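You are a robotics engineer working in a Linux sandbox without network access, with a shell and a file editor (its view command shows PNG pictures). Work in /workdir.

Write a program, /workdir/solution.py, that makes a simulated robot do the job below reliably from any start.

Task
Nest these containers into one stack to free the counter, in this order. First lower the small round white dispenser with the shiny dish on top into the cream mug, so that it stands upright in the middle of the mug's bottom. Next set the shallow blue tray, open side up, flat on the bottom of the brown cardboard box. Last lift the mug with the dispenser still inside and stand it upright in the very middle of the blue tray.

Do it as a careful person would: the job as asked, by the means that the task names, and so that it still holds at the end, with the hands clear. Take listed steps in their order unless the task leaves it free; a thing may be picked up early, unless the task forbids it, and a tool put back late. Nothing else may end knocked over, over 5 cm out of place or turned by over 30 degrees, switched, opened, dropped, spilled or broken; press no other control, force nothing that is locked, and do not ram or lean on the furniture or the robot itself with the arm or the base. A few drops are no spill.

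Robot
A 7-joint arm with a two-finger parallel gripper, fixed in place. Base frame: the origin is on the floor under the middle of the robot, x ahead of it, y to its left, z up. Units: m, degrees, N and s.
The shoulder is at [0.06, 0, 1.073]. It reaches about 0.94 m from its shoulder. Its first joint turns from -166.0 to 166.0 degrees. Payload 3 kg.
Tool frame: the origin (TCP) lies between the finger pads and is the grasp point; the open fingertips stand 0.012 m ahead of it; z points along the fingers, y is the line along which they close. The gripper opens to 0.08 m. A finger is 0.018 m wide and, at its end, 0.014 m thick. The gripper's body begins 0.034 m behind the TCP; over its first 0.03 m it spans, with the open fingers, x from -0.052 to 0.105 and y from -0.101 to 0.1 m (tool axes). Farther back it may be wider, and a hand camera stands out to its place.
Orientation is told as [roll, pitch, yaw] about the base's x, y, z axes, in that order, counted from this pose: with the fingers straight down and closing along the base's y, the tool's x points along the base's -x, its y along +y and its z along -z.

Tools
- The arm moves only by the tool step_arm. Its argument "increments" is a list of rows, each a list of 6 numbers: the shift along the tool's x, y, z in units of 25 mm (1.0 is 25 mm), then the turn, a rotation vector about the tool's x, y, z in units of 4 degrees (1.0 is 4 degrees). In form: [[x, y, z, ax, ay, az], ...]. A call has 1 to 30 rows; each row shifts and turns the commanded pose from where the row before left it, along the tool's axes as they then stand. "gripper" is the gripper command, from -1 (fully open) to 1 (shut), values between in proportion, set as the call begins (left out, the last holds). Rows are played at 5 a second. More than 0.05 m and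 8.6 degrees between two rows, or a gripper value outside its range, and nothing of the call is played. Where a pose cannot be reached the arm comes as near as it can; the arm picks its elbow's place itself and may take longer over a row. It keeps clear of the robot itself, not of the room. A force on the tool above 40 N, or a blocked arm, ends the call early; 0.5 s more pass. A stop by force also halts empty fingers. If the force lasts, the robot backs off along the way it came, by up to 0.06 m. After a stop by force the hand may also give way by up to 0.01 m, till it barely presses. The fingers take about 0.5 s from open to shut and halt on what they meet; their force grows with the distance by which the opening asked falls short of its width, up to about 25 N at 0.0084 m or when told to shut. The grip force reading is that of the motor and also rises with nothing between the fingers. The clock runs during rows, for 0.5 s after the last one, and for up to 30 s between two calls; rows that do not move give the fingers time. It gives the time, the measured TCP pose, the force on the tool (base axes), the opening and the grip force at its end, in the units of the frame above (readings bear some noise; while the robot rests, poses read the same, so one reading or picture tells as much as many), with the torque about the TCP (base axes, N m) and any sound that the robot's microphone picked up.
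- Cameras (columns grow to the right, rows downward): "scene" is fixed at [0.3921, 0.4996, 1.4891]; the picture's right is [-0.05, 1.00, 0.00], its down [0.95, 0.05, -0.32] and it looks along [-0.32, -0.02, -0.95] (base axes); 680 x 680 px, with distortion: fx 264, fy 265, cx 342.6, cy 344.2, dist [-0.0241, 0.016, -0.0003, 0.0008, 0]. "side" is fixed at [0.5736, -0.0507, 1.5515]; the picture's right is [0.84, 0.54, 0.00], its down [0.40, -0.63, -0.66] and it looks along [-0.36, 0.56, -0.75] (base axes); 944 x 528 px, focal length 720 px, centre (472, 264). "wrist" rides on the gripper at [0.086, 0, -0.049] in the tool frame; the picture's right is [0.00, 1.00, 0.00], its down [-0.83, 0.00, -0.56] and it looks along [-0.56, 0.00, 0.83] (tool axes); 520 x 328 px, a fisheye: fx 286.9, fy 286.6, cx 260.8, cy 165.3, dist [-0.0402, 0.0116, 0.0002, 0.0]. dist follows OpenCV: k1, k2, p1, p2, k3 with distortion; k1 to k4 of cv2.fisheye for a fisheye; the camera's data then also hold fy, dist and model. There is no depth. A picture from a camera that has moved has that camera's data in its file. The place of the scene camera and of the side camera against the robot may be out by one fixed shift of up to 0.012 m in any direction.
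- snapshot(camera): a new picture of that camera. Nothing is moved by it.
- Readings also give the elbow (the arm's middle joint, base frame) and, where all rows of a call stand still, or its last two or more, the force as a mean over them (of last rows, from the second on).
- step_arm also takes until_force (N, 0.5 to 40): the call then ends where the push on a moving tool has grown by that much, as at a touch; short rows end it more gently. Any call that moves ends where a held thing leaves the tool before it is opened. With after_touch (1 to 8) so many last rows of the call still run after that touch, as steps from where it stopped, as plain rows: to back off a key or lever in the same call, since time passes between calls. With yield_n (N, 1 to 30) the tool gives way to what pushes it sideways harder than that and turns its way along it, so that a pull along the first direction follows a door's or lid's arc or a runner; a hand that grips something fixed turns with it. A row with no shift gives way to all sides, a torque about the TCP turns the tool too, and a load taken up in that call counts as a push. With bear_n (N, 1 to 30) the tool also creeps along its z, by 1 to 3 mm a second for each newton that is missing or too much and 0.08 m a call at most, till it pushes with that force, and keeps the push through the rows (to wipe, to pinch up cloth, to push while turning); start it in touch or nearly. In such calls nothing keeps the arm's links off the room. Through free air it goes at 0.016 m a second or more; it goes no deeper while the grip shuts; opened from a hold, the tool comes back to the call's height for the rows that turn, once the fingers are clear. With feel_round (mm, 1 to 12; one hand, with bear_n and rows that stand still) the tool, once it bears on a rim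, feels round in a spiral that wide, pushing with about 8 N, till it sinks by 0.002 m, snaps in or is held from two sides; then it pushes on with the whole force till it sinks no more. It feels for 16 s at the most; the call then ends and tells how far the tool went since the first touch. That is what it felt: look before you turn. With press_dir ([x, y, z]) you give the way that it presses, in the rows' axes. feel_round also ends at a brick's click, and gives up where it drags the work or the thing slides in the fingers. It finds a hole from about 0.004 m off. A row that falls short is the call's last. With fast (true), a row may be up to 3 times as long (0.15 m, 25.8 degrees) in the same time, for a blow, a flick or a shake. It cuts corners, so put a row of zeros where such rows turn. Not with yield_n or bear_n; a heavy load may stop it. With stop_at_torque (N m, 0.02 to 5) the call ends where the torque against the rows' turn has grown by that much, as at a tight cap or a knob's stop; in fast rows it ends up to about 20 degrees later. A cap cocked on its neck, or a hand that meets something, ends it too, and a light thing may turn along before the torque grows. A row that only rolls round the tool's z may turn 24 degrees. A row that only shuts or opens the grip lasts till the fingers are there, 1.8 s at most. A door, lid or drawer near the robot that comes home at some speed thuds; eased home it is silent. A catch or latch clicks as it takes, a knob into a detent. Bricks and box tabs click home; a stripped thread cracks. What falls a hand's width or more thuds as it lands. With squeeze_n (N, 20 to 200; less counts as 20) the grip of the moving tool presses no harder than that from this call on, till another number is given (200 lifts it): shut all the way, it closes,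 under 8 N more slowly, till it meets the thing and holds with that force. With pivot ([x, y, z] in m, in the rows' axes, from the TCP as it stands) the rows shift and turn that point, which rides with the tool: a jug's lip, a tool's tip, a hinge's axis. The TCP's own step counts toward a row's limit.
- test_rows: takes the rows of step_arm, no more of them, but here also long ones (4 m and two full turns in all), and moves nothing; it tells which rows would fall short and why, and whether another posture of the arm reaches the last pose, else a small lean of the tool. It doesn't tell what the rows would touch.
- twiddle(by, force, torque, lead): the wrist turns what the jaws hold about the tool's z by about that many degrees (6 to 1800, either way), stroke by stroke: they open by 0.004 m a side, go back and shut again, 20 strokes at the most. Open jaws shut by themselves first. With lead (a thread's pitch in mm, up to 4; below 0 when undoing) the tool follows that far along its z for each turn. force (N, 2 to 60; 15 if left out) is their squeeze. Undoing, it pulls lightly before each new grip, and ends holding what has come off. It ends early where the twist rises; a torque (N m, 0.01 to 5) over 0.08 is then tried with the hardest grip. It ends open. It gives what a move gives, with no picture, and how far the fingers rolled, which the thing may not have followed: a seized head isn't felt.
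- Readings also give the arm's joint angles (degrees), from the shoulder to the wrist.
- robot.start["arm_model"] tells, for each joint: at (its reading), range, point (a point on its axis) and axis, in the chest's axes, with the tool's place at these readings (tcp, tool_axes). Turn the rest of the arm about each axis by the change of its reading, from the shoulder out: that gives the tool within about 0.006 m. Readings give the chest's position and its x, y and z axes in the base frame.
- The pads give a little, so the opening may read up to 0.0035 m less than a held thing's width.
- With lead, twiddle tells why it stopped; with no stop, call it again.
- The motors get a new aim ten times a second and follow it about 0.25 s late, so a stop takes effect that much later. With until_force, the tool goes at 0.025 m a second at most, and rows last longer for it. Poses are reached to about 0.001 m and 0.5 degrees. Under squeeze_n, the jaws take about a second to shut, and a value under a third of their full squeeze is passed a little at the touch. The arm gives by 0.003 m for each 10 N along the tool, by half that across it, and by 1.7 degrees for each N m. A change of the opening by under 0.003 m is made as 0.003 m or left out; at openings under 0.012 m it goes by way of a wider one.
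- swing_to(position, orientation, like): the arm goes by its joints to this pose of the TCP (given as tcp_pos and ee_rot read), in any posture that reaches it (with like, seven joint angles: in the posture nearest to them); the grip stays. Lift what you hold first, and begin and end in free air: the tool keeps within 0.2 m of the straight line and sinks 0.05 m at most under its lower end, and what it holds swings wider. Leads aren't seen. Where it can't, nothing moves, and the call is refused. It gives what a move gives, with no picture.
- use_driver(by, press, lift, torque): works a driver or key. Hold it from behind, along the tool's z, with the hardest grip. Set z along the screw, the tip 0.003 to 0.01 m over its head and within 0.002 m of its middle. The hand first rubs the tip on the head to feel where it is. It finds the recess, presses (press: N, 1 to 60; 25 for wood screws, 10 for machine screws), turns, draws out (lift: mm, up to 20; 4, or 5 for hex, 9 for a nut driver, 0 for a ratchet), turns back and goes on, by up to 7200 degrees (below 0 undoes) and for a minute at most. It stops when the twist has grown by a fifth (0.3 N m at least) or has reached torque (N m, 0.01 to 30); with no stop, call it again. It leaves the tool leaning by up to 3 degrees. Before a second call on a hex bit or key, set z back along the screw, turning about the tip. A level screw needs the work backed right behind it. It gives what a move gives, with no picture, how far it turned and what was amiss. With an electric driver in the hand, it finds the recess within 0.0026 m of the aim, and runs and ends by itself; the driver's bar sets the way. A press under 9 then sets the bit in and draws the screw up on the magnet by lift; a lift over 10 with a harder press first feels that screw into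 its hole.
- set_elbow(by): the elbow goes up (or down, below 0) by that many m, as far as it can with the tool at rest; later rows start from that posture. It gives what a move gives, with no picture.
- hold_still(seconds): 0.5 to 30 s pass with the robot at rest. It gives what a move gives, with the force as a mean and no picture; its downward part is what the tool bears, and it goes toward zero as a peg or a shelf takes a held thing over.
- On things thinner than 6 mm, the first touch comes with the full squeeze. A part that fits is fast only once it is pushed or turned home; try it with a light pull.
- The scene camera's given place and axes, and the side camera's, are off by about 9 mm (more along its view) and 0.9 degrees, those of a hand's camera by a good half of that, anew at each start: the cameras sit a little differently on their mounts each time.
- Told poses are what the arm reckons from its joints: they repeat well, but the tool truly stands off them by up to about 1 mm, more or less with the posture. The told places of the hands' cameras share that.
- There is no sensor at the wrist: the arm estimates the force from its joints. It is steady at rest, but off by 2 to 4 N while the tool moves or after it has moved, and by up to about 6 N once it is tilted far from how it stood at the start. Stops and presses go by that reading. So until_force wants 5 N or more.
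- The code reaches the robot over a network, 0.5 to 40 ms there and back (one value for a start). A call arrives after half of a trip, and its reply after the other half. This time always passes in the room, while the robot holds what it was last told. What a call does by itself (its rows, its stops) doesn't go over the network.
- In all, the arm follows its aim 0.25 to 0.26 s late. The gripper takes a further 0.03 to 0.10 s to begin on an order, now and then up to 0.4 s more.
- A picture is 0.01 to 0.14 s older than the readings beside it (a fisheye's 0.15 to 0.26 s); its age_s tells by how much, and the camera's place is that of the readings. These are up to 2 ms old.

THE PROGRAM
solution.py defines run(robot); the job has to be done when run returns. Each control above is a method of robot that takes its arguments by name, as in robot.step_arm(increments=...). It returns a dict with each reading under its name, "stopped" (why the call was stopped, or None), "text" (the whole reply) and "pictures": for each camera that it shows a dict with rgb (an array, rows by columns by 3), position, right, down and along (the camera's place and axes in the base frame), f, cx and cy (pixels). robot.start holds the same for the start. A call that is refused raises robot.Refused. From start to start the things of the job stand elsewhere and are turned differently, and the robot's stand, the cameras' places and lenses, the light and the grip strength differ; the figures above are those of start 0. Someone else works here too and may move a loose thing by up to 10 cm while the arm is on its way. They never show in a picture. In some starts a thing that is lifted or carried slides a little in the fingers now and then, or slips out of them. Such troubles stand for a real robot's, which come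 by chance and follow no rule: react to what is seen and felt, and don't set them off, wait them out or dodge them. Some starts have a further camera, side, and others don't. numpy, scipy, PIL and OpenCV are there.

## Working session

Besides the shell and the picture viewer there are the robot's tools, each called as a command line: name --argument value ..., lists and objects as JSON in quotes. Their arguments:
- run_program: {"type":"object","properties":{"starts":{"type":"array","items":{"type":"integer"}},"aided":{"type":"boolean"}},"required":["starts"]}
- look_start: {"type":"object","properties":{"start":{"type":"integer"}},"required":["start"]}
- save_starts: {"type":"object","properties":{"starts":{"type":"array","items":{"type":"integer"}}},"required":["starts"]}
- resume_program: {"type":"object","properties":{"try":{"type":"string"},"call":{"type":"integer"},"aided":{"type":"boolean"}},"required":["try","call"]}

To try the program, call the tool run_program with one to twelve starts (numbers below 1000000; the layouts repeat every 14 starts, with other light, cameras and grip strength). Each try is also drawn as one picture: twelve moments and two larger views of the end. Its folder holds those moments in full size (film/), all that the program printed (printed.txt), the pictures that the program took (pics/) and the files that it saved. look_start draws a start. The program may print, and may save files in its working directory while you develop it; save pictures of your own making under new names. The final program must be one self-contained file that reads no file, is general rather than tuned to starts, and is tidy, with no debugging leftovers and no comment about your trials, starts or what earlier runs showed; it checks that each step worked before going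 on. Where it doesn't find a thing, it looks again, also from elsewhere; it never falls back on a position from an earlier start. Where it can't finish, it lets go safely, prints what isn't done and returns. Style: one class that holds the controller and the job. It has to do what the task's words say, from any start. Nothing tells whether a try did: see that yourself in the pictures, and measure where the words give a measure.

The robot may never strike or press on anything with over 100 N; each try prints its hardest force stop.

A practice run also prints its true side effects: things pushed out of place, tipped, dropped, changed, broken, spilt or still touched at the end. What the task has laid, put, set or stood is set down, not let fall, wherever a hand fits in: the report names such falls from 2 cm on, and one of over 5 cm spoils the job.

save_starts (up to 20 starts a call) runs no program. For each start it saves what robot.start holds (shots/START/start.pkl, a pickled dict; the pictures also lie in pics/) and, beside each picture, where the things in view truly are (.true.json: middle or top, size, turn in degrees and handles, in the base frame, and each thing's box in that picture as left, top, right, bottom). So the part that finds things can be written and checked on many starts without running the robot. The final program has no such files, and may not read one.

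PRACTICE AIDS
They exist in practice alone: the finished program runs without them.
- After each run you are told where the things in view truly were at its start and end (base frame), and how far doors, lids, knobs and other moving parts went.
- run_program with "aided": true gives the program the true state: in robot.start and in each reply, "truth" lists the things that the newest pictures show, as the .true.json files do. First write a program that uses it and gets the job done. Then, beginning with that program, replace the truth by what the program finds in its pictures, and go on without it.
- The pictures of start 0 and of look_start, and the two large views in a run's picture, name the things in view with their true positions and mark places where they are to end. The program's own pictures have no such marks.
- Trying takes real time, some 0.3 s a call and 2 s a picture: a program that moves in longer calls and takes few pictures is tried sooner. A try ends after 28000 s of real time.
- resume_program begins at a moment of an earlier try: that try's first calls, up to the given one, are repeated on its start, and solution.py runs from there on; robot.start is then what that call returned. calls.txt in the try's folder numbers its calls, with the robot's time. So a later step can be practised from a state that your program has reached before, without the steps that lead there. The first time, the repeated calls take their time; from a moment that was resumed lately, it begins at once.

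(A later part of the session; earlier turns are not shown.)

```bash
cd /workdir; cat $(ls -d runs/*_start7 | tail -1)/printed.txt | sed "s/\[\] \[[^]]*\]//; s/'size': \[[^]]*\]//g; s/the force on the tool changed.*//; s/'box': \[[^]]*\]//g; s/'handles': \[[^]]*\]//g; s/'name'://g" | cut -c1-300
```

```text
go [0.33 0.4  1.05] err mm [-0.1  0.4 -1.1] deg 0.1 F [-0.5, -0.1, 0.7] T [-0.04, 0.11, 0.06] w 0.08 0.1 None  t 2.5 2.49
go [0.392 0.347 0.87 ] err mm [-0.3  0.4  0.8] deg 0.14 F [-1.1, 0.6, 1.7] T [-0.05, 0.04, -0.12] w 0.08 0.0 None  t 4.1 1.46
go [0.392  0.347  0.8285] err mm [ 0.7 -0.2 -0.6] deg 0.14 F [1.1, 0.6, 0.8] T [-0.06, -0.09, 0.12] w 0.08 0.0 None  t 5.6 1.41
go [0.392  0.347  0.8285] err mm [ 0.7 -0.2 -0.5] deg 0.0 F [1.2, 0.8, 0.6] T [-0.08, -0.09, 0.12] w 0.08 0.1 None  t 6.3 1.59
grip 0.0 0.0461 28.5 [0.2, 1.8, 0.5] [0.3922, 0.3466, 0.828] 7.8
grip 0 0.0461 28.1 [0.3, 1.8, 0.5] [0.3922, 0.3466, 0.828] 8.5
go [0.392 0.347 0.94 ] err mm [-0.2  0.5 -0.3] deg 0.1 F [-0.7, 1.5, -1.9] T [-0.19, -0.04, 0.01] w 0.0461 28.2 None  t 10.6 3.1
    lift { 'mug', 'centre': [0.386, 0.222, 0.797], , 'yaw': -30.0, 'tilt': 0, 'foot_top_z': [0.75, 0.845], ]} { 'alcohol dispenser', 'centre': [0.391, 0.348, 0.896], , 'yaw': -131.0, 'tilt': 0, 'foot_top_z': [0.861, 0.931]}
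go [0.3695 0.2315 0.94  ] err mm [0.2 0.4 0.8] deg 0.1 F [-0.5, 0.7, -0.4] T [-0.28, 0.08, -0.03] w 0.0461 27.6 None  t 12.4 2.96
    over { 'mug', 'centre': [0.386, 0.222, 0.797], , 'yaw': -30.0, 'tilt': 0, 'foot_top_z': [0.75, 0.845], ]} { 'alcohol dispenser', 'centre': [0.369, 0.232, 0.897], , 'yaw': -131.0, 'tilt': 0, 'foot_top_z': [0.862, 0.932]}
go [0.3695 0.2315 0.865 ] err mm [ 0.4  0.4 -0.9] deg 0.1 F [-0.1, -0.4, -0.1] T [0.0, 0.29, 0.01] w 0.0461 27.6 None  t 14.5 2.88
go [0.3695 0.2315 0.85  ] err mm [0.3 0.5 7.1] deg 0.14 F [-1.3, 0.0, 1.2] T [-0.1, 0.13, 0.01] w 0.0461 28.0 stopped in row 6: 
    in { 'mug', 'centre': [0.386, 0.222, 0.797], , 'yaw': -30.0, 'tilt': 0, 'foot_top_z': [0.75, 0.845], ]} { 'alcohol dispenser', 'centre': [0.369, 0.232, 0.813], , 'yaw': -131.0, 'tilt': 0, 'foot_top_z': [0.778, 0.848]}
grip 0.056 0.0561 0.1 [-0.9, 0.0, 0.5] [0.3698, 0.232, 0.8571] 17.3
    dropped { 'mug', 'centre': [0.385, 0.222, 0.797], , 'yaw': -30.0, 'tilt': 0, 'foot_top_z': [0.75, 0.845], ]} { 'alcohol dispenser', 'centre': [0.369, 0.232, 0.791], , 'yaw': -132.0, 'tilt': 0, 'foot_top_z': [0.757, 0.826]}
go [0.3695 0.2315 0.9   ] err mm [-0.6  0.2 -0.2] deg 0.17 F [-1.0, 1.8, 0.4] T [-0.37, -0.09, 0.15] w 0.0561 0.1 None  t 18.2 1.1
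grip 0.08 0.08 0.2 [-0.8, 1.8, 0.6] [0.3689, 0.2317, 0.8999] 19.2
    up { 'mug', 'centre': [0.385, 0.222, 0.797], , 'yaw': -30.0, 'tilt': 0, 'foot_top_z': [0.75, 0.845], ]} { 'alcohol dispenser', 'centre': [0.369, 0.232, 0.791], , 'yaw': -132.0, 'tilt': 0, 'foot_top_z': [0.757, 0.826]}
go [0.3426 0.2465 0.87  ] err mm [ 0.6 -0.5 -0.1] deg 0.3 F [-0.4, 0.8, 1.5] T [-0.15, -0.07, 0.08] w 0.08 0.1 None  t 20.6 1.36
go [0.3426 0.2465 0.845 ] err mm [-0.7 -0.1 -0.2] deg 0.3 F [0.8, 0.5, 0.9] T [-0.12, 0.16, -0.02] w 0.08 0.1 None  t 22.1 1.47
go [0.3426 0.2465 0.87  ] err mm [ 0.5  0.3 -0.4] deg 0.37 F [0.5, 0.8, 0.5] T [-0.1, 0.16, 0.07] w 0.08 0.0 None  t 22.8 1.67
go [0.3469 0.244  0.87  ] err mm [-0.3 -0.2  0.4] deg 0.24 F [-0.9, 0.7, 1.3] T [-0.17, 0.12, 0.02] w 0.08 0.0 None  t 23.5 0.74
go [0.3469 0.244  0.845 ] err mm [0.8 0.1 0.1] deg 0.49 F [-0.4, -0.5, 0.5] T [-0.05, 0.17, -0.06] w 0.08 0.1 None  t 25.2 1.56
go [0.3469 0.244  0.87  ] err mm [-0.7  0.3 -0.2] deg 0.17 F [-0.6, 0.2, 1.2] T [-0.06, 0.03, 0.0] w 0.08 0.1 None  t 26.0 0.79
go [0.3512 0.2415 0.87  ] err mm [-0.1 -0.1 -0.2] deg 0.3 F [-0.1, -0.1, 0.6] T [0.0, 0.03, -0.04] w 0.08 0.1 None  t 26.7 0.76
go [0.3512 0.2415 0.845 ] err mm [-0.   0.3  0.2] deg 0.3 F [0.2, -0.4, 1.1] T [-0.19, 0.19, -0.11] w 0.08 0.1 None  t 28.2 1.42
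grip 0 0.0736 16.4 [-0.4, 1.2, 1.1] [0.3509, 0.2419, 0.8451] 29.6
grip 0.08 0.08 0.2 [0.2, 0.9, 0.8] [0.3509, 0.2419, 0.8451] 30.6
    off20 { 'mug', 'centre': [0.386, 0.222, 0.797], , 'yaw': -30.0, 'tilt': 0, 'foot_top_z': [0.75, 0.845], ]} { 'alcohol dispenser', 'centre': [0.369, 0.232, 0.791], , 'yaw': -133.0, 'tilt': 0, 'foot_top_z': [0.757, 0.826]}
go [0.3522 0.2415 0.87  ] err mm [ 0.8 -0.3  0. ] deg 0.14 F [-0.6, 0.5, 0.1] T [-0.23, -0.05, 0.02] w 0.08 0.0 None  t 31.4 0.76
go [0.3548 0.24   0.87  ] err mm [-0.2 -0.   0.1] deg 0.1 F [-0.8, -0.4, 1.4] T [-0.12, -0.01, 0.16] w 0.08 0.1 None  t 32.1 0.71
go [0.3548 0.24   0.845 ] err mm [-0.2  0.2  0.2] deg 0.36 F [-0.5, 1.2, 0.9] T [0.0, 0.03, 0.16] w 0.08 0.0 None  t 33.8 1.68
go [0.3548 0.24   0.87  ] err mm [-0.  -0.2 -0.5] deg 0.1 F [-0.4, 0.0, 0.9] T [-0.07, 0.09, 0.08] w 0.08 0.1 None  t 34.5 1.57
go [0.3574 0.2385 0.87  ] err mm [-0.1 -0.3  0. ] deg 0.1 F [-0.1, 1.1, 0.5] T [-0.06, -0.01, 0.12] w 0.08 0.1 None  t 35.2 0.75
go [0.3574 0.2385 0.845 ] err mm [ 0.4  0.6 -0.3] deg 0.14 F [-0.2, 0.7, 1.0] T [0.01, 0.14, 0.06] w 0.08 0.0 None  t 37.0 1.67
grip 0 0.0778 17.3 [-0.9, 0.5, -0.1] [0.3577, 0.2388, 0.8447] 38.4
grip 0.08 0.08 0.1 [-0.4, 1.0, -0.1] [0.3577, 0.2388, 0.8447] 39.1
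    off14 { 'mug', 'centre': [0.386, 0.223, 0.797], , 'yaw': -30.0, 'tilt': 0, 'foot_top_z': [0.75, 0.845], ]} { 'alcohol dispenser', 'centre': [0.369, 0.232, 0.791], , 'yaw': -133.0, 'tilt': 0, 'foot_top_z': [0.757, 0.826]}
go [0.3574 0.2395 0.87  ] err mm [ 0.4 -0.1  0.4] deg 0.17 F [0.0, 0.6, 0.7] T [-0.28, -0.04, 0.13] w 0.08 0.0 None  t 39.9 0.74
go [0.36  0.238 0.87 ] err mm [-0.1  0.7 -0.8] deg 0.17 F [-0.3, 0.4, 0.7] T [-0.16, -0.14, 0.16] w 0.08 0.1 None  t 40.6 0.7
go [0.36  0.238 0.845] err mm [ 0.1 -0.5  0.8] deg 0.14 F [0.3, 0.1, 0.1] T [-0.06, 0.07, 0.03] w 0.08 0.1 None  t 42.1 1.44
go [0.36  0.238 0.87 ] err mm [-0.5 -0.   0. ] deg 0.47 F [0.1, 0.9, 0.0] T [-0.3, -0.04, -0.03] w 0.08 0.1 None  t 42.8 0.75
go [0.3626 0.2365 0.87  ] err mm [ 0.2  0.5 -0.1] deg 0.3 F [-1.4, 0.1, -0.1] T [-0.22, -0.13, 0.18] w 0.08 0.1 None  t 43.5 0.72
go [0.3626 0.2365 0.845 ] err mm [-0.3 -0.8 -0.3] deg 0.3 F [-0.7, -0.7, 0.8] T [0.01, 0.02, 0.03] w 0.08 0.0 None  t 45.1 1.4
go [0.3626 0.2365 0.87  ] err mm [-0.3  0.5  0.3] deg 0.2 F [0.0, 0.4, 0.0] T [-0.17, 0.08, 0.15] w 0.08 0.0 None  t 45.8 1.59
    x { 'mug', 'centre': [0.386, 0.223, 0.797], , 'yaw': -30.0, 'tilt': 0, 'foot_top_z': [0.75, 0.845], ]} { 'alcohol dispenser', 'centre': [0.369, 0.232, 0.791], , 'yaw': -133.0, 'tilt': 0, 'foot_top_z': [0.757, 0.826]}
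grip 0.018 0.0195 0.0 [-0.4, 0.1, 0.0] [0.3624, 0.2373, 0.8703] 48.2
go [0.3883 0.265  0.87  ] err mm [ 0.5 -1.2 -0.3] deg 0.41 F [-0.7, 0.0, 1.2] T [-0.01, 0.01, -0.1] w 0.0195 0.0 None  t 48.9 0.78
go [0.3883 0.265  0.846 ] err mm [0.2 1.  0.4] deg 0.41 F [-0.2, 0.8, 0.0] T [-0.39, -0.03, 0.05] w 0.0195 0.0 None  t 50.4 1.51
grip 0 0.0046 28.4 [-0.4, 0.9, 1.0] [0.3883, 0.2658, 0.8466] 51.3
grip 0 0.0046 27.3 [-0.3, 0.9, 0.7] [0.3883, 0.2658, 0.8466] 52.0
    pinch { 'mug', 'centre': [0.385, 0.225, 0.797], , 'yaw': -33.0, 'tilt': 0, 'foot_top_z': [0.75, 0.845], ]} { 'alcohol dispenser', 'centre': [0.369, 0.236, 0.791], , 'yaw': -136.0, 'tilt': 0, 'foot_top_z': [0.757, 0.826]}
go [0.3883 0.265  0.9   ] err mm [ 0.  -0.4 -0.4] deg 0.3 F [0.6, 0.1, -4.9] T [0.09, 0.16, 0.02] w 0.0046 28.1 None  t 53.8 3.09
time: 55.3
tcp_pos: [0.3884, 0.2647, 0.8995]
ee_rot: [0.2, -0.1, -30.2]
contact_force: [0.6, 0.1, -4.6]
mean force: [0.6, 0.12, -4.73]
torque: [0.1, 0.16, 0.01]
width: 0.0046
grip_force: 28.2
joint angles: [9.4, -3.7, 30.0, 152.3, 3.6, 30.8, 66.6]
elbow: [0.103, 0.0492, 1.3929]
chest position: [0.0002, 0.0002, 1.0729]
chest axes: [[1.0, 0.0, -0.0001], [0.0, 1.0, 0.0], [0.0001, 0.0, 1.0]]
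    pinchlift { 'mug', 'centre': [0.385, 0.225, 0.849], , 'yaw': -33.0, 'tilt': 2, 'foot_top_z': [0.799, 0.899], ]} { 'alcohol dispenser', 'centre': [0.37, 0.237, 0.843], , 'yaw': -136.0, 'tilt': 2, 'foot_top_z': [0.807, 0.879]}
go [0.3883 0.265  0.84  ] err mm [0.1 0.5 9. ] deg 0.3 F [-0.9, 0.8, -3.4] T [0.05, -0.14, -0.03] w 0.0046 27.7 stopped in row 12: 
grip 0.018 0.0176 0.2 [-1.0, -0.3, 0.8] [0.3889, 0.2648, 0.8489] 59.2
go [0.3883 0.265  0.9   ] err mm [-0.4  0.2  0.1] deg 0.3 F [-0.2, 0.6, 0.4] T [-0.23, 0.07, -0.17] w 0.0176 0.1 None  t 61.0 1.58
    end { 'mug', 'centre': [0.385, 0.228, 0.797], , 'yaw': -32.0, 'tilt': 0, 'foot_top_z': [0.75, 0.845], ]} { 'alcohol dispenser', 'centre': [0.37, 0.239, 0.791], , 'yaw': -135.0, 'tilt': 0, 'foot_top_z': [0.757, 0.826]}
```

```bash
cd /workdir; cat > dev/aided.py <<'EOF'
import numpy as np, cv2, pickle, time
from scipy.spatial.transform import Rotation as Rot
R0=np.diag([-1.,1.,-1.]); S=np.array([0.06,0,1.073])
def rot(yaw,pitch=0,roll=0):
    return Rot.from_euler('xyz',[roll,pitch,yaw],degrees=True).as_matrix()@R0
def unit(a): return np.array([np.cos(np.radians(a)),np.sin(np.radians(a)),0])
def az(p): return np.degrees(np.arctan2(p[1],p[0]-0.06))
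def wrap(a,c=0): return (a-c+180)%360-180+c
def stretch(p,R):
    d=p-0.207*R[:,2]-S; a=d@R[:,2]; return np.hypot(a,np.linalg.norm(d-a*R[:,2])-0.088)
class B:
    def __init__(s,robot):
        s.r=robot; s.last=robot.start; s.n=0; s.T={}; s.yaw=0; s.upd(robot.start)
    def upd(s,r):
        s.last=r; s.yaw=wrap(r['ee_rot'][2],s.yaw)
        for t in r.get('truth',[]) or []:
            if 'top' in t or not t['name'].startswith('box'): s.T[t['name']]=t
        return r
    def go(s,p,yaw,pitch=0,roll=0,step=0.03,settle=2,**k):
        p=np.array(p,float); yaw=wrap(yaw,az(p)+45)
        p0=np.array(s.last['tcp_pos']); e=s.last['ee_rot']; a0=np.array([s.yaw,e[1],e[0]]); a1=np.array([yaw,pitch,roll])
        n=int(max(1,np.ceil(np.linalg.norm(p-p0)/step),np.ceil(np.linalg.norm(a1-a0)/7)))
        rows=[]
        for i in range(n):
            Ra=rot(*(a0+(a1-a0)*i/n)); Rb=rot(*(a0+(a1-a0)*(i+1)/n))
            rows.append([float(x) for x in list(Ra.T@(p-p0)/n/0.025)+list(np.degrees(Rot.from_matrix(Ra.T@Rb).as_rotvec())/4)])
        if 'until_force' not in k: rows+=[[0.]*6]*settle
        for i in range(0,len(rows),15):
            r=s.upd(s.r.step_arm(increments=rows[i:i+15],**k))
            if r['stopped']: break
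        err=(np.array(r['tcp_pos'])-p)*1000
        if r['stopped'] or np.abs(err).max()>2: print('  go',np.round(p,4),np.round(a1),'err',np.round(err,1),'F',r['contact_force'],'w',r['width'],str(r['stopped'])[:90],r['joint angles'],r['time'], r.get('sound'))
        return r
    def grip(s,w,**k):
        r=s.upd(s.r.step_arm(increments=[[0]*6],gripper=float(np.clip(1-2*w/0.08,-1,1)),**k))
        if w==0: print('  grip',r['width'],r['grip_force'],r['tcp_pos'])
        return r
    def snap(s,name,what=None):
        r=s.r.snapshot(camera='wrist')
        for t in r.get('truth',[]) or []:
            if 'top' in t or not t['name'].startswith('box'): s.T[t['name']]=t
        d=dict(r['pictures']['wrist']); d['tcp']=s.last['tcp_pos']; d['rot']=s.last['ee_rot']; d['truth']=dict(s.T); d['width']=s.last['width']; d['seen']=[t['name'] for t in r.get('truth',[])]
        s.n+=1; pickle.dump(d,open(f'v{s.n:02d}_{name}.pkl','wb'))
        if what:
            t=s.T[what]; R=rot(d['rot'][2],d['rot'][1],d['rot'][0])
            print(name,'t',s.last['time'],what in d['seen'],t['centre'],t['yaw'],'tilt',t['tilt'],'in hand',np.round(R.T@(np.array(t['centre'])-d['tcp'])*1000),'w',d['width'],'Fz',s.last['contact_force'][2])
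    def look(s,target,yaw,dist,pitch,name,what=None):
        R=rot(yaw,pitch); c=np.array([0.086,0,-0.049]); a=np.array([-0.5625,0,0.8268])
        p=np.array(target)-dist*(R@a)-R@c
        while stretch(p,R)>0.70: p[:2]-=0.005*unit(az(p))[:2]
        s.go(p,yaw,pitch); s.snap(name,what)
    def up(s,z):
        p=np.array(s.last['tcp_pos']); p[2]=z; e=s.last['ee_rot']; return s.go(p,s.yaw,e[1],e[0],step=0.015)
    def mug(s):
        return np.array(s.T['mug']['centre'])-0.019*unit(s.T['mug']['yaw'])
D,M,TR,BX='alcohol dispenser','mug','parts tray','box for repaired phones'
def run(robot):
    b=B(robot); T=b.T
    cen=np.mean([T[D]['centre'],T[M]['centre'],T[TR]['centre'],T[BX]['top']],axis=0); cen[2]=0.75
    b.up(1.12)
    for da,pit in((-18,15),(18,15)):
        a=az(cen)+da; b.look(S*[1,1,0]+0.6*unit(a)+[0,0,0.75],a,0.45,pit,'survey')
    print({k:(T[k].get('centre') or T[k]['top']) for k in (D,M,TR,BX)})
    m=b.mug(); b.look(m+[0,0,0.02],az(m)-40,0.24,20,'mug',M)
    d=np.array(T[D]['centre']); b.look(d,az(d)+40,0.22,25,'disp',D)
    for attempt in range(3):
        d=np.array(T[D]['centre']); m=b.mug(); y=np.degrees(np.arctan2(*(m-d)[1::-1])); y=(y-az(d)+90)%180-90+az(d)
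        b.go([d[0],d[1],0.89],y); b.snap('dhover',D); d=np.array(T[D]['centre'])
        b.go([d[0],d[1],0.86],y); b.go([d[0],d[1],0.823],y,step=0.01); b.grip(0); b.snap('dgrip',D)
        b.up(0.935); b.snap('dlift',D)
        if b.last['width']>0.04:
            m=b.mug(); b.go([m[0],m[1],0.935],y,step=0.015); b.snap('dover',D)
        if b.last['width']>0.04:
            m=b.mug(); b.go([m[0],m[1],0.935],y); b.go([m[0],m[1],0.865],y,step=0.01); b.snap('din',D)
            b.go([m[0],m[1],0.853],y,step=0.002,until_force=5); b.grip(0.056); b.up(0.92); b.grip(0.08)
            b.look(m+[0,0,0.04],y,0.2,25,'dcheck',D); break
        b.grip(0.08); b.up(0.95); b.look(np.array(b.last['tcp_pos'])*[1,1,0]+[0,0,0.75],y,0.3,20,'dlost',D)
        if T[D]['tilt']>20: break
    b.go(np.array(b.last['tcp_pos'])*[1,1,0]+[0,0,0.96],b.yaw)
    for attempt in range(4):
        t=np.array(T[TR]['centre']); b.look(t,az(t),0.25,5,'tray',TR); t=np.array(T[TR]['centre']); ty=T[TR]['yaw']; bx=np.array(T[BX]['top']); by=T[BX]['yaw']
        best=None
        for k in range(4):
            n=unit(ty+90*k); e=unit(ty+90*k+90); h,l=((0.054,0.02),(0.039,0.035))[k%2]
            for sh in(-l,0,l):
                for flip in(0,180):
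                    for pit in(0,10,20,30):
                        p=t+n*h+e*sh; p[2]=0.770; y=wrap(ty+90*k+90+flip,az(p)+45); R=rot(y,pit)
                        if stretch(p,R)>0.712 or stretch(p+[0,0,0.1],R)>0.712 or abs(y-az(p)-45)>145: continue
                        pts=p+np.array([[x,yy,-0.034] for x in(-0.03,0.03) for yy in np.linspace(-0.104,0.104,7)]+[[0.105,0.02,-0.034],[0.105,-0.02,-0.034]])@R.T
                        q=(pts-bx)@Rot.from_euler('z',by,degrees=True).as_matrix()
                        if ((abs(q[:,0])<0.1)&(abs(q[:,1])<0.085)&(pts[:,2]<0.815)).any(): continue
                        c=pit+abs(sh)*150+abs(y-az(p))*0.02+(k%2==0)*2
                        if best is None or c<best[0]: best=(c,p,y,pit,k)
        print('  tray grasp',best); c,p,y,pit,k=best
        b.grip(0.02); b.go([p[0],p[1],0.87],y,pit); b.snap('thover',TR)
        if np.linalg.norm(np.array(T[TR]['centre'])-t)>0.004: b.grip(0.08); continue
        b.go([p[0],p[1],0.80],y,pit,step=0.015); b.go(p,y,pit,step=0.01); b.grip(0); b.snap('tgrip',TR); b.up(0.86); b.snap('tlift',TR)
        if b.last['width']<0.0005: b.grip(0.08); b.up(0.92); continue
        if pit>0:
            b.go([p[0],p[1]-0.12,0.80],y,pit,step=0.015); b.go([p[0],p[1]-0.12,0.765],y,pit,step=0.004,until_force=5); b.grip(0.02); b.up(0.9); b.grip(0.08); continue
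        opts=[]
        for j in range(4):
            dy=by+90*j-ty; q=bx+Rot.from_euler('z',dy,degrees=True).apply(p-t); q[2]=0.86; yy=wrap(y+dy,az(q)+45)
            opts.append((max(0,stretch(q,rot(yy))-0.70)*1e4+abs(yy-az(q))*0.3+(j%2)*20+(abs(yy-az(q)-45)>145)*1e3,tuple(q),yy))
        _,q,yy=min(opts); b.go(q,yy,step=0.015); b.snap('tover',TR)
        if b.last['width']<0.0005: b.grip(0.08); b.up(0.92); continue
        b.go([q[0],q[1],0.79],yy,step=0.01); b.snap('tin',TR); b.go([q[0],q[1],0.765],yy,step=0.002,until_force=5); b.grip(0.012); b.up(0.9); b.grip(0.08)
        b.look(bx,az(bx),0.24,15,'tcheck',TR); break
    b.go(np.array(b.last['tcp_pos'])*[1,1,0]+[0,0,0.96],b.yaw)
    for attempt in range(3):
        m=b.mug(); b.look(m+[0,0,0.03],az(m),0.22,20,'mug2',M); m=b.mug(); hy=T[M]['yaw']; t=np.array(T[TR]['centre']); by=T[BX]['yaw']
        opts=[]
        for g in range(60,301,15):
            for flip in(90,-90):
                for hd in(0,20,-20,180,160,200):
                    p=m+0.037*unit(hy+g); y=wrap(hy+g+flip,az(p)+45); q=t+0.037*unit(by+hd+g); yy=wrap(by+hd+g+flip,az(q)+45); q[2]=0.85
                    if stretch(q,rot(yy))>0.705 or abs(y-az(p)-45)>140 or abs(yy-az(q)-45)>140: continue
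                    opts.append((abs(y-az(p))+abs(yy-az(q))+abs(yy-y),tuple(p),y,tuple(q),yy))
        _,p,y,q,yy=min(opts)
        b.grip(0.018); b.go([p[0],p[1],0.90],y); b.snap('mhover',M)
        if np.linalg.norm(b.mug()-m)>0.004: b.grip(0.08); continue
        b.go([p[0],p[1],0.865],y); b.go([p[0],p[1],0.842],y,step=0.005,until_force=6); b.grip(0); b.snap('mgrip',M); b.up(0.925); b.snap('mlift',M)
        if b.last['width']>0.002: b.go([q[0],q[1],0.925],yy,step=0.015); b.snap('mover',M)
        if b.last['width']<0.002:
            b.grip(0.08); b.up(0.95); b.look(np.array(b.last['tcp_pos'])*[1,1,0]+[0,0,0.75],b.yaw,0.3,20,'mlost',M)
            if T[M]['tilt']>20: break
            continue
        b.go([q[0],q[1],0.872],yy,step=0.01); b.snap('min',M); off=t-b.mug(); q=np.array(q)+off
        b.go([q[0],q[1],0.872],yy); b.go([q[0],q[1],0.835],yy,step=0.003,until_force=7); b.snap('mdown',M); b.grip(0.014); b.up(0.92); b.grip(0.08)
        b.look(t+[0,0,0.03],az(t),0.24,20,'mcheck',M); print('off',b.mug()-T[TR]['centre'],T[M]['foot_top_z']); break
EOF
cp dev/aided.py solution.py
```

```text
(no output)
```

run_program --starts '[0,1,2,3,4,5]' --aided true

```text
start 0: the program ran to its end; ended at 104 s after 78 calls; force stops 0; side effects: none; picture: runs/005_start0/film.png
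truly, at the start (base frame, m): alcohol dispenser middle [0.305, 0.304, 0.785], turned 116.0 degrees; mug middle [0.434, 0.294, 0.797], turned -91.0 degrees; parts tray middle [0.416, 0.719, 0.759], turned -91.0 degrees; box for repaired phones top [0.57, 0.472, 0.752], turned 0.0 degrees
truly, at the end (base frame, m): alcohol dispenser middle [0.571, 0.476, 0.796], turned 51.0 degrees; mug middle [0.553, 0.469, 0.802], turned -159.0 degrees; parts tray middle [0.57, 0.475, 0.762], turned -180.0 degrees; box for repaired phones top [0.57, 0.472, 0.752], turned 0.0 degrees; box for repaired phones middle [0.57, 0.472, 0.78], turned 0.0 degrees; pliers middle [0.629, 0.634, 0.758], turned -15.0 degrees; notebook middle [0.64, 0.282, 0.756], turned 85.0 degrees; insulating tape middle [0.51, 0.772, 0.759], turned 0.0 degrees; cotton bud pot middle [0.73, 0.82, 0.797], turned 0.0 degrees; marker pen middle [0.55, 0.862, 0.759], turned 0.0 degrees
 much as was asked; the commanded pos [22.3, 12.7, 16.7, 139.8, -7.8, 28.2, 41.8] 36.2 None
dcheck t 41.6 True [0.433, 0.314, 0.791] 119.0 tilt 0 in hand [-44.   2. 159.] w 0.0798 Fz -1.7
  go [0.398  0.6826 0.9209] [64.  5.  0.] err [-1.  -0.3 -2.1] F [0.2, -0.5, -0.3] w 0.0798 None [50.0, 56.5, 25.3, 56.4, -21.4, 76.2, 8.0] 46.9 None
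tray t 46.9 True [0.416, 0.719, 0.759] -91.0 tilt 0 in hand [-56.  -1. 155.] w 0.0798 Fz -0.3
  tray grasp (np.float64(0.45545197897482925), array([0.37700594, 0.71968064, 0.77      ]), np.float64(89.00000000000007), 0, 3)
thover t 49.8 True [0.416, 0.719, 0.759] -91.0 tilt 0 in hand [ -1. -39. 111.] w 0.0196 Fz 0.0
  grip 0.0014 24.7 [0.3775, 0.7205, 0.7698]
tgrip t 54.2 True [0.417, 0.719, 0.759] -91.0 tilt 0 in hand [  1. -39.  11.] w 0.0014 Fz -0.5
tlift t 56.5 True [0.417, 0.718, 0.85] -91.0 tilt 0 in hand [  1. -39.  11.] w 0.0014 Fz -0.2
tover t 61.8 True [0.571, 0.472, 0.849] -180.0 tilt 0 in hand [  0. -39.  10.] w 0.0014 Fz -0.3
tin t 64.1 True [0.57, 0.472, 0.779] 180.0 tilt 0 in hand [ -0. -39.  11.] w 0.0014 Fz -0.3
  go [0.57  0.511 0.765] [0. 0. 0.] err [ 0.2  0.5 10.4] F [0.3, -1.1, 0.1] w 0.0014 stopped in row 11: the force on the tool changed by as much as was asked; the commanded po [36.3, 54.3, 11.1, 81.2, -12.5, 45.4, 51.7] 66.9 None
tcheck t 73.9 True [0.57, 0.472, 0.762] 180.0 tilt 0 in hand [-46.  -1. 141.] w 0.0795 Fz -0.4
mug2 t 77.8 True [0.433, 0.294, 0.797] -91.0 tilt 0 in hand [-36. -14. 165.] w 0.0795 Fz -1.1
mhover t 80.5 True [0.433, 0.294, 0.797] -91.0 tilt 0 in hand [ 14. -51. 104.] w 0.0185 Fz -0.1
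  grip 0.0053 25.3 [0.4077, 0.3392, 0.8423]
mgrip t 84.2 True [0.433, 0.294, 0.798] -90.0 tilt 0 in hand [ 13. -50.  45.] w 0.0053 Fz 2.3
mlift t 86.6 True [0.433, 0.295, 0.879] -90.0 tilt 1 in hand [ 13. -49.  46.] w 0.0053 Fz -4.6
mover t 91.5 True [0.554, 0.467, 0.878] -158.0 tilt 1 in hand [ 12. -49.  46.] w 0.0053 Fz -3.9
min t 93.6 True [0.554, 0.466, 0.827] -159.0 tilt 2 in hand [ 12. -49.  46.] w 0.0053 Fz -4.2
  go [0.5839 0.5047 0.835 ] [-25.   0.   0.] err [ 0.1  0.6 19.5] F [-0.3, -0.1, -4.5] w 0.005 stopped in row 9: the force on the tool changed by as much as was asked; the commanded pos [36.3, 46.9, 10.0, 81.3, -9.4, 52.7, 74.1] 97.0 None
mdown t 97.0 True [0.552, 0.466, 0.809] -159.0 tilt 1 in hand [ 12. -49.  46.] w 0.005 Fz -4.5
mcheck t 104.1 True [0.553, 0.469, 0.802] -159.0 tilt 0 in hand [-31.   9. 146.] w 0.0801 Fz -0.7
off [0.00073803 0.00080899 0.04      ] [0.755, 0.85]

start 1: the program ran to its end; ended at 105 s after 79 calls; force stops 0; side effects: none; picture: runs/005_start1/film.png
truly, at the start (base frame, m): alcohol dispenser middle [0.379, 0.504, 0.784], turned -64.0 degrees; mug middle [0.347, 0.289, 0.797], turned 30.0 degrees; parts tray middle [0.326, 0.789, 0.76], turned -56.0 degrees; box for repaired phones top [0.57, 0.475, 0.752], turned 0.0 degrees
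truly, at the end (base frame, m): alcohol dispenser middle [0.567, 0.472, 0.796], turned -71.0 degrees; mug middle [0.587, 0.483, 0.802], turned 23.0 degrees; parts tray middle [0.57, 0.476, 0.762], turned 0.0 degrees; box for repaired phones top [0.57, 0.475, 0.752], turned 0.0 degrees; box for repaired phones middle [0.57, 0.475, 0.78], turned 0.0 degrees; pliers middle [0.629, 0.637, 0.758], turned -15.0 degrees; notebook middle [0.64, 0.285, 0.756], turned 85.0 degrees; insulating tape middle [0.51, 0.775, 0.759], turned 0.0 degrees; cotton bud pot middle [0.73, 0.82, 0.797], turned 0.0 degrees; marker pen middle [0.55, 0.865, 0.759], turned 0.0 degrees
tilt 0 in hand [-1. -0. 39.] w 0.0468 Fz -1.1
  go [0.3305 0.2795 0.853 ] [78.  0.  0.] err [ 0.2 -0.1  4.4] F [-0.4, 1.1, -0.1] w 0.0468 stopped in row 6: the force on the tool changed by as much as was asked; the commanded pos [51.2, -0.3, -5.3, 158.3, 0.0, 22.0, -31.9] 33.3 None
dcheck t 38.9 True [0.328, 0.275, 0.791] -64.0 tilt 0 in hand [-41.   1. 160.] w 0.0799 Fz -0.7
tray t 45.2 True [0.326, 0.789, 0.76] -56.0 tilt 1 in hand [-85.  -0. 154.] w 0.0799 Fz 0.4
  tray grasp (np.float64(5.702420515568615), array([0.33961567, 0.73304811, 0.77      ]), np.float64(34.0), 0, 0)
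thover t 48.5 True [0.326, 0.789, 0.76] -56.0 tilt 1 in hand [-19.  53. 110.] w 0.0202 Fz -0.6
  grip 0.0014 22.4 [0.3393, 0.7328, 0.7696]
tgrip t 53.2 True [0.327, 0.789, 0.76] -56.0 tilt 0 in hand [-21.  54.   9.] w 0.0014 Fz -0.2
tlift t 55.5 True [0.327, 0.789, 0.849] -56.0 tilt 1 in hand [-21.  54.  11.] w 0.0014 Fz -0.2
tover t 62.6 True [0.57, 0.475, 0.849] 0.0 tilt 0 in hand [-20.  54.  11.] w 0.0014 Fz -0.7
tin t 65.0 True [0.571, 0.475, 0.779] 0.0 tilt 0 in hand [-20.  54.  11.] w 0.0014 Fz -0.2
  go [0.624 0.455 0.765] [90.  0.  0.] err [ 0.2  0.3 10.6] F [-1.8, 2.0, 0.7] w 0.0014 stopped in row 11: the force on the tool changed by as much as was asked; the commanded po [34.5, 54.1, 5.6, 80.7, -6.6, 45.0, -47.6] 67.8 None
tcheck t 75.1 True [0.57, 0.475, 0.762] 0.0 tilt 0 in hand [-45.  -0. 140.] w 0.0799 Fz -1.0
mug2 t 79.6 True [0.347, 0.289, 0.797] 30.0 tilt 0 in hand [-64.  -6. 155.] w 0.0799 Fz -0.9
mhover t 82.3 True [0.347, 0.289, 0.797] 30.0 tilt 0 in hand [-19.  32. 103.] w 0.0176 Fz 0.9
  grip 0.0061 23.3 [0.3572, 0.2536, 0.842]
mgrip t 86.1 True [0.347, 0.289, 0.798] 32.0 tilt 0 in hand [-17.  32.  44.] w 0.0061 Fz 1.3
mlift t 88.3 True [0.348, 0.289, 0.879] 32.0 tilt 2 in hand [-18.  32.  45.] w 0.0058 Fz -5.9
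mover t 94.0 True [0.587, 0.48, 0.88] 22.0 tilt 1 in hand [-17.  31.  45.] w 0.0058 Fz -3.8
min t 96.2 True [0.588, 0.481, 0.827] 22.0 tilt 1 in hand [-18.  32.  45.] w 0.0058 Fz -4.0
  go [0.5908 0.4458 0.835 ] [35.  0.  0.] err [ 0.5 -0.  20.1] F [0.5, 1.5, -2.2] w 0.0058 stopped in row 9: the force on the tool changed by as much as was asked; the commanded pos [41.5, 40.1, -1.8, 92.5, 1.9, 47.3, 3.9] 99.6 None
mdown t 99.6 True [0.587, 0.482, 0.81] 22.0 tilt 1 in hand [-17.  32.  45.] w 0.0058 Fz -2.2
mcheck t 105.4 True [0.587, 0.483, 0.802] 23.0 tilt 0 in hand [-61.  -5. 135.] w 0.0799 Fz -0.7
off [-0.00048959 -0.00042389  0.04      ] [0.755, 0.85]

start 2: the program ran to its end; ended at 114 s after 91 calls; force stops 0; side effects: none; picture: runs/005_start2/film.png
truly, at the start (base frame, m): alcohol dispenser middle [0.373, 0.465, 0.784], turned -70.0 degrees; mug middle [0.386, 0.25, 0.797], turned 5.0 degrees; parts tray middle [0.455, 0.746, 0.759], turned -93.0 degrees; box for repaired phones top [0.568, 0.56, 0.752], turned 0.0 degrees; notebook middle [0.638, 0.37, 0.756], turned 85.0 degrees
truly, at the end (base frame, m): alcohol dispenser middle [0.568, 0.565, 0.796], turned -64.0 degrees; mug middle [0.586, 0.563, 0.802], turned 1.0 degrees; parts tray middle [0.568, 0.562, 0.762], turned 0.0 degrees; box for repaired phones top [0.569, 0.56, 0.752], turned 0.0 degrees; box for repaired phones middle [0.569, 0.56, 0.78], turned 0.0 degrees; notebook middle [0.638, 0.37, 0.756], turned 85.0 degrees; pliers middle [0.627, 0.722, 0.758], turned -15.0 degrees; insulating tape middle [0.508, 0.86, 0.759], turned 0.0 degrees
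truly, parts that move: orange cupboard door turns from 0 (shut) to 100 (open) degrees: 0 at the start, 0 to 0 on the way, 0 at the end
t 0 in hand [-0.  0. 38.] w 0.0466 Fz 0.2
  go [0.3671 0.2483 0.853 ] [80.  0.  0.] err [-0.1 -0.   4.3] F [0.4, -1.3, 0.4] w 0.0466 stopped in row 7: the force on the tool changed by as much as was asked; the commanded pos [28.0, 0.5, 10.9, 157.1, -0.4, 22.5, -40.7] 45.0 None
dcheck t 50.2 True [0.368, 0.25, 0.791] -60.0 tilt 0 in hand [-48.  -0. 159.] w 0.0798 Fz -0.2
tray t 56.1 True [0.455, 0.746, 0.759] -93.0 tilt 0 in hand [-94.   1. 153.] w 0.0798 Fz -0.6
  tray grasp (np.float64(6.2952898837640205), array([0.43220127, 0.69312072, 0.77      ]), np.float64(-3.0), 0, 0)
thover t 60.2 True [0.455, 0.746, 0.759] -93.0 tilt 0 in hand [-20.  55. 111.] w 0.0195 Fz 0.2
  grip 0.0013 22.9 [0.432, 0.6928, 0.7702]
tgrip t 64.5 True [0.455, 0.746, 0.759] -93.0 tilt 0 in hand [-21.  54.  11.] w 0.0013 Fz -1.3
tlift t 66.6 True [0.455, 0.745, 0.849] -93.0 tilt 0 in hand [-20.  54.  12.] w 0.0013 Fz -1.3
tover t 71.6 True [0.568, 0.56, 0.848] 0.0 tilt 1 in hand [-20.  54.  12.] w 0.0013 Fz 0.0
tin t 73.9 True [0.568, 0.56, 0.778] 0.0 tilt 1 in hand [-20.  53.  12.] w 0.0013 Fz 0.6
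  go [0.622 0.54  0.765] [90.  0.  0.] err [-0.5  1.2 10.1] F [0.8, 0.2, 1.5] w 0.0013 stopped in row 12: the force on the tool changed by as much as was asked; the commanded po [34.4, 68.2, 16.9, 55.9, -18.5, 57.5, -39.2] 76.8 None
tcheck t 83.6 True [0.568, 0.561, 0.762] 0.0 tilt 0 in hand [-66.   1. 135.] w 0.0798 Fz -1.6
mug2 t 88.4 True [0.386, 0.25, 0.797] 5.0 tilt 0 in hand [-62. -10. 156.] w 0.0798 Fz -1.5
mhover t 91.2 True [0.386, 0.25, 0.797] 5.0 tilt 0 in hand [-13. -50. 103.] w 0.0185 Fz -0.1
  grip 0.0055 22.0 [0.3392, 0.2718, 0.8418]
mgrip t 95.0 True [0.386, 0.25, 0.797] 5.0 tilt 0 in hand [-14. -49.  45.] w 0.0055 Fz -1.0
mlift t 97.1 True [0.385, 0.251, 0.88] 6.0 tilt 1 in hand [-14. -48.  46.] w 0.0055 Fz -4.2
mover t 103.5 True [0.586, 0.562, 0.879] 0.0 tilt 1 in hand [-14. -48.  46.] w 0.0055 Fz -3.7
min t 105.6 True [0.586, 0.563, 0.827] 0.0 tilt 2 in hand [-14. -48.  46.] w 0.0055 Fz -4.2
  go [0.5428 0.5852 0.835 ] [45.  0.  0.] err [-0.   1.1 20.4] F [0.3, -0.7, -0.6] w 0.0055 stopped in row 9: the force on the tool changed by as much as was asked; the commanded pos [41.7, 54.0, 13.2, 68.8, -12.4, 58.6, 10.8] 109.0 None
mdown t 109.0 True [0.587, 0.561, 0.81] 1.0 tilt 1 in hand [-13. -49.  45.] w 0.0055 Fz -0.6
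mcheck t 114.4 True [0.586, 0.563, 0.802] 1.0 tilt 0 in hand [-115.  -11.  115.] w 0.0796 Fz -1.2
off [-0.00099711  0.0006684   0.04      ] [0.755, 0.85]

start 3: the program ran to its end; ended at 105 s after 79 calls; force stops 0; side effects: none; picture: runs/005_start3/film.png
truly, at the start (base frame, m): alcohol dispenser middle [0.409, 0.553, 0.784], turned 20.0 degrees; mug middle [0.476, 0.33, 0.797], turned -101.0 degrees; parts tray middle [0.364, 0.67, 0.759], turned 114.0 degrees; box for repaired phones top [0.611, 0.51, 0.752], turned 0.0 degrees
truly, at the end (base frame, m): alcohol dispenser middle [0.612, 0.513, 0.796], turned -37.0 degrees; mug middle [0.595, 0.506, 0.802], turned -157.0 degrees; parts tray middle [0.612, 0.512, 0.762], turned 0.0 degrees; box for repaired phones top [0.611, 0.511, 0.752], turned 0.0 degrees; box for repaired phones middle [0.611, 0.511, 0.78], turned 0.0 degrees; notebook middle [0.681, 0.32, 0.756], turned 85.0 degrees; pliers middle [0.67, 0.672, 0.758], turned -15.0 degrees; insulating tape middle [0.551, 0.81, 0.759], turned 0.0 degrees; cotton bud pot middle [0.73, 0.82, 0.797], turned 0.0 degrees
 0. 39.] w 0.0473 Fz -1.2
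  go [0.4796 0.3487 0.853 ] [109.   0.   0.] err [-0.1  0.2  4.5] F [-0.2, -0.7, 1.2] w 0.0473 stopped in row 6: the force on the tool changed by as much as was asked; the commanded pos [45.1, 19.3, -5.2, 128.4, 3.3, 32.4, -71.3] 34.9 None
dcheck t 40.4 True [0.479, 0.348, 0.791] 20.0 tilt 0 in hand [-46.   0. 158.] w 0.08 Fz 0.4
tray t 45.1 True [0.364, 0.67, 0.759] 114.0 tilt 0 in hand [-56.  -0. 156.] w 0.08 Fz 0.5
  tray grasp (np.float64(0.9261356744866294), array([0.32837173, 0.65413727, 0.77      ]), np.float64(114.00000000000003), 0, 1)
thover t 48.6 True [0.364, 0.67, 0.759] 114.0 tilt 0 in hand [  1. -39. 111.] w 0.0197 Fz -1.1
  grip 0.0012 28.7 [0.3286, 0.6536, 0.7698]
tgrip t 53.1 True [0.363, 0.67, 0.759] 114.0 tilt 0 in hand [ -1. -38.  11.] w 0.0012 Fz 0.4
tlift t 55.5 True [0.363, 0.67, 0.849] 114.0 tilt 1 in hand [ -1. -38.  11.] w 0.0012 Fz 0.0
tover t 61.2 True [0.61, 0.509, 0.85] 0.0 tilt 1 in hand [  0. -39.  11.] w 0.0012 Fz -0.6
tin t 63.7 True [0.611, 0.51, 0.779] 0.0 tilt 0 in hand [  0. -39.  11.] w 0.0012 Fz -0.5
  go [0.611 0.549 0.765] [0. 0. 0.] err [ 0.6  0.7 10.7] F [-0.3, -0.4, 0.0] w 0.0012 stopped in row 11: the force on the tool changed by as much as was asked; the commanded po [53.7, 67.9, -15.6, 56.0, 17.1, 57.8, 38.3] 66.6 None
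tcheck t 73.8 True [0.612, 0.511, 0.762] 0.0 tilt 0 in hand [-62.  -0. 135.] w 0.08 Fz -0.3
mug2 t 77.5 True [0.476, 0.33, 0.797] -101.0 tilt 0 in hand [-34. -11. 166.] w 0.08 Fz 0.8
mhover t 80.9 True [0.476, 0.33, 0.797] -101.0 tilt 0 in hand [ 16. -47. 103.] w 0.018 Fz -0.7
  grip 0.0052 28.9 [0.4513, 0.3736, 0.8419]
mgrip t 84.7 True [0.476, 0.332, 0.798] -99.0 tilt 0 in hand [ 15. -46.  44.] w 0.0052 Fz 0.8
mlift t 86.9 True [0.475, 0.332, 0.879] -99.0 tilt 2 in hand [ 16. -45.  46.] w 0.0052 Fz -5.2
mover t 91.8 True [0.597, 0.505, 0.879] -158.0 tilt 1 in hand [ 15. -45.  45.] w 0.0052 Fz -4.6
min t 93.9 True [0.595, 0.506, 0.828] -159.0 tilt 1 in hand [ 15. -45.  46.] w 0.0052 Fz -4.7
  go [0.6177 0.5456 0.835 ] [-10.   0.   0.] err [ 0.1  1.  19.9] F [-1.0, -0.8, -2.8] w 0.0052 stopped in row 9: the force on the tool changed by as much as was asked; the commanded pos [53.9, 60.6, -16.8, 57.4, 16.1, 64.2, 48.0] 97.5 None
mdown t 97.5 True [0.595, 0.504, 0.81] -158.0 tilt 1 in hand [ 15. -46.  45.] w 0.0052 Fz -2.8
mcheck t 104.5 True [0.595, 0.506, 0.802] -157.0 tilt 0 in hand [-82.   8. 127.] w 0.08 Fz -0.6
off [0.00048959 0.00142389 0.04      ] [0.755, 0.85]

start 4: the program ran to its end; ended at 106 s after 79 calls; force stops 0; side effects: none; picture: runs/005_start4/film.png
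truly, at the start (base frame, m): alcohol dispenser middle [0.308, 0.507, 0.785], turned -93.0 degrees; mug middle [0.343, 0.275, 0.797], turned 20.0 degrees; parts tray middle [0.388, 0.742, 0.759], turned 140.0 degrees; box for repaired phones top [0.604, 0.51, 0.752], turned 0.0 degrees
truly, at the end (base frame, m): alcohol dispenser middle [0.605, 0.511, 0.797], turned -95.0 degrees; mug middle [0.621, 0.516, 0.802], turned 19.0 degrees; parts tray middle [0.604, 0.51, 0.762], turned 0.0 degrees; box for repaired phones top [0.605, 0.511, 0.752], turned 0.0 degrees; box for repaired phones middle [0.605, 0.511, 0.78], turned 0.0 degrees; notebook middle [0.674, 0.32, 0.756], turned 85.0 degrees; pliers middle [0.663, 0.672, 0.758], turned -15.0 degrees; insulating tape middle [0.544, 0.81, 0.759], turned 0.0 degrees; cotton bud pot middle [0.73, 0.82, 0.797], turned 0.0 degrees
in hand [-0.  1. 38.] w 0.0469 Fz -0.6
  go [0.3251 0.2685 0.853 ] [94.  0.  0.] err [0.5 0.4 4.5] F [-0.3, -1.2, 1.6] w 0.0469 stopped in row 6: the force on the tool changed by as much as was asked; the commanded pos [32.9, -1.9, 12.7, 160.4, 0.7, 21.3, -49.3] 32.8 None
dcheck t 38.3 True [0.325, 0.269, 0.791] -94.0 tilt 0 in hand [-47.   1. 158.] w 0.0799 Fz -0.3
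tray t 44.4 True [0.388, 0.742, 0.759] 140.0 tilt 0 in hand [-58.  -0. 157.] w 0.0799 Fz 0.5
  tray grasp (np.float64(1.4608893315624485), array([0.36293128, 0.71212427, 0.77      ]), np.float64(140.0), 0, 1)
thover t 48.7 True [0.388, 0.742, 0.759] 140.0 tilt 0 in hand [ -0. -39. 111.] w 0.0205 Fz -0.6
  grip 0.0013 24.0 [0.3624, 0.7124, 0.7701]
tgrip t 53.3 True [0.388, 0.742, 0.759] 140.0 tilt 0 in hand [  1. -39.  11.] w 0.0013 Fz -0.7
tlift t 55.5 True [0.388, 0.742, 0.849] 140.0 tilt 0 in hand [  1. -39.  11.] w 0.0013 Fz -0.9
tover t 61.4 True [0.603, 0.509, 0.848] 0.0 tilt 0 in hand [  1. -40.  12.] w 0.0013 Fz -1.1
tin t 63.7 True [0.604, 0.51, 0.778] 0.0 tilt 0 in hand [ -0. -39.  11.] w 0.0013 Fz 0.5
  go [0.604 0.549 0.765] [0. 0. 0.] err [ 0.3  0.3 10.4] F [-1.4, -1.6, 0.8] w 0.0013 stopped in row 11: the force on the tool changed by as much as was asked; the commanded po [44.3, 65.0, 1.6, 59.5, -1.5, 55.1, 45.9] 66.5 None
tcheck t 74.0 True [0.604, 0.51, 0.762] 0.0 tilt 0 in hand [-57.   1. 137.] w 0.0797 Fz -1.8
mug2 t 78.9 True [0.342, 0.275, 0.797] 20.0 tilt 0 in hand [-64.  -7. 154.] w 0.0797 Fz -0.7
mhover t 81.6 True [0.342, 0.275, 0.797] 20.0 tilt 0 in hand [-16. -47. 103.] w 0.0182 Fz 1.8
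  grip 0.0054 24.0 [0.296, 0.2923, 0.8424]
mgrip t 85.4 True [0.341, 0.274, 0.798] 18.0 tilt 0 in hand [-15. -46.  44.] w 0.0054 Fz 1.1
mlift t 87.5 True [0.34, 0.274, 0.879] 18.0 tilt 2 in hand [-14. -46.  45.] w 0.0054 Fz -4.3
mover t 94.0 True [0.62, 0.516, 0.881] 18.0 tilt 1 in hand [-14. -46.  46.] w 0.0054 Fz -4.0
min t 96.2 True [0.62, 0.516, 0.827] 18.0 tilt 2 in hand [-15. -46.  45.] w 0.0054 Fz -4.0
  go [0.5777 0.5337 0.835 ] [50.  0.  0.] err [-0.4 -0.1 15.1] F [-0.6, -0.8, -5.4] w 0.0054 stopped in row 10: the force on the tool changed by as much as was asked; the commanded po [38.7, 50.4, 10.0, 75.5, -9.5, 54.9, 0.5] 100.0 None
mdown t 100.0 True [0.622, 0.515, 0.804] 18.0 tilt 1 in hand [-14. -46.  46.] w 0.0054 Fz -5.4
mcheck t 105.7 True [0.621, 0.516, 0.802] 19.0 tilt 1 in hand [-108.   -8.  117.] w 0.0796 Fz -0.8
off [-0.00096485 -0.00018579  0.04      ] [0.754, 0.851]

start 5: the program ran to its end; ended at 103 s after 78 calls; force stops 0; side effects: none; picture: runs/005_start5/film.png
truly, at the start (base frame, m): alcohol dispenser middle [0.325, 0.396, 0.784], turned 136.0 degrees; mug middle [0.388, 0.234, 0.797], turned 90.0 degrees; parts tray middle [0.308, 0.632, 0.76], turned 84.0 degrees; box for repaired phones top [0.534, 0.51, 0.752], turned 0.0 degrees
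truly, at the end (base frame, m): alcohol dispenser middle [0.534, 0.509, 0.796], turned -153.0 degrees; mug middle [0.518, 0.515, 0.802], turned 160.0 degrees; parts tray middle [0.534, 0.509, 0.762], turned 0.0 degrees; box for repaired phones top [0.534, 0.51, 0.752], turned 0.0 degrees; box for repaired phones middle [0.534, 0.51, 0.78], turned 0.0 degrees; pliers middle [0.593, 0.672, 0.758], turned -15.0 degrees; notebook middle [0.604, 0.32, 0.756], turned 85.0 degrees; insulating tape middle [0.474, 0.81, 0.759], turned 0.0 degrees; cotton bud pot middle [0.73, 0.82, 0.797], turned 0.0 degrees; marker pen middle [0.514, 0.9, 0.759], turned 0.0 degrees
truly, parts that move: orange cupboard door turns from 0 (shut) to 100 (open) degrees: 0 at the start, 0 to 0 on the way, 0 at the end
87, 0.215, 0.826] 136.0 tilt 0 in hand [-0.  0. 39.] w 0.047 Fz 0.6
  go [0.388 0.215 0.853] [109.   0.   0.] err [-0.9 -0.5  4.3] F [0.6, -0.1, 2.5] w 0.047 stopped in row 5: the force on the tool changed by as much as was asked; the commanded pos [47.4, 0.0, -14.2, 157.9, -0.3, 22.1, -75.7] 34.3 None
dcheck t 40.0 True [0.386, 0.215, 0.791] 137.0 tilt 0 in hand [-46.   2. 159.] w 0.08 Fz 0.4
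tray t 45.2 True [0.308, 0.632, 0.76] 84.0 tilt 1 in hand [-55.  -1. 158.] w 0.08 Fz 0.7
  tray grasp (np.float64(0.24413379357292228), array([0.26921365, 0.63607661, 0.77      ]), np.float64(84.00000000000001), 0, 1)
thover t 47.8 True [0.308, 0.632, 0.76] 84.0 tilt 1 in hand [  0. -40. 110.] w 0.0197 Fz 1.0
  grip 0.001 40.2 [0.2695, 0.6359, 0.7706]
tgrip t 52.2 True [0.308, 0.632, 0.76] 84.0 tilt 0 in hand [ -0. -39.  11.] w 0.001 Fz 1.7
tlift t 54.3 True [0.308, 0.632, 0.849] 84.0 tilt 0 in hand [ -0. -39.  11.] w 0.001 Fz 1.8
tover t 59.5 True [0.534, 0.51, 0.85] 0.0 tilt 0 in hand [  0. -39.  10.] w 0.001 Fz 0.6
tin t 62.0 True [0.534, 0.51, 0.779] 0.0 tilt 0 in hand [ -0. -39.  10.] w 0.001 Fz 1.3
  go [0.534 0.549 0.765] [0. 0. 0.] err [-0.2  0.5 11.2] F [-0.4, 1.7, 1.6] w 0.001 stopped in row 9: the force on the tool changed by as much as was asked; the commanded pos [56.4, 54.6, -9.3, 79.9, 10.6, 46.3, 44.0] 64.4 None
tcheck t 71.4 True [0.534, 0.51, 0.762] 0.0 tilt 0 in hand [-46.   0. 140.] w 0.08 Fz 0.6
mug2 t 76.0 True [0.387, 0.232, 0.797] 90.0 tilt 0 in hand [-57.  17. 158.] w 0.08 Fz 1.0
mhover t 78.8 True [0.387, 0.232, 0.797] 90.0 tilt 0 in hand [ -6.  56. 103.] w 0.0177 Fz 1.5
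  grip 0.0045 40.1 [0.3965, 0.1778, 0.8427]
mgrip t 82.6 True [0.387, 0.231, 0.798] 90.0 tilt 0 in hand [-4. 53. 45.] w 0.0045 Fz 1.8
mlift t 84.7 True [0.388, 0.23, 0.879] 90.0 tilt 1 in hand [-5. 53. 46.] w 0.0044 Fz -2.7
mover t 91.2 True [0.518, 0.516, 0.879] 160.0 tilt 2 in hand [-4. 53. 46.] w 0.0044 Fz -1.3
min t 93.3 True [0.518, 0.517, 0.825] 160.0 tilt 1 in hand [-5. 53. 47.] w 0.0044 Fz -3.5
  go [0.569  0.5063 0.835 ] [85.  0.  0.] err [ 0.3 -0.4 14.5] F [-0.8, -0.4, -3.0] w 0.0044 stopped in row 10: the force on the tool changed by as much as was asked; the commanded po [43.6, 44.9, 1.6, 84.9, -1.4, 50.0, -39.5] 96.9 None
mdown t 96.9 True [0.517, 0.515, 0.803] 160.0 tilt 2 in hand [-4. 53. 46.] w 0.0044 Fz -3.0
mcheck t 103.2 True [0.518, 0.515, 0.802] 160.0 tilt 0 in hand [-39.  16. 142.] w 0.0798 Fz 1.4
off [ 0.00185416 -0.00049838  0.04      ] [0.755, 0.85]
```

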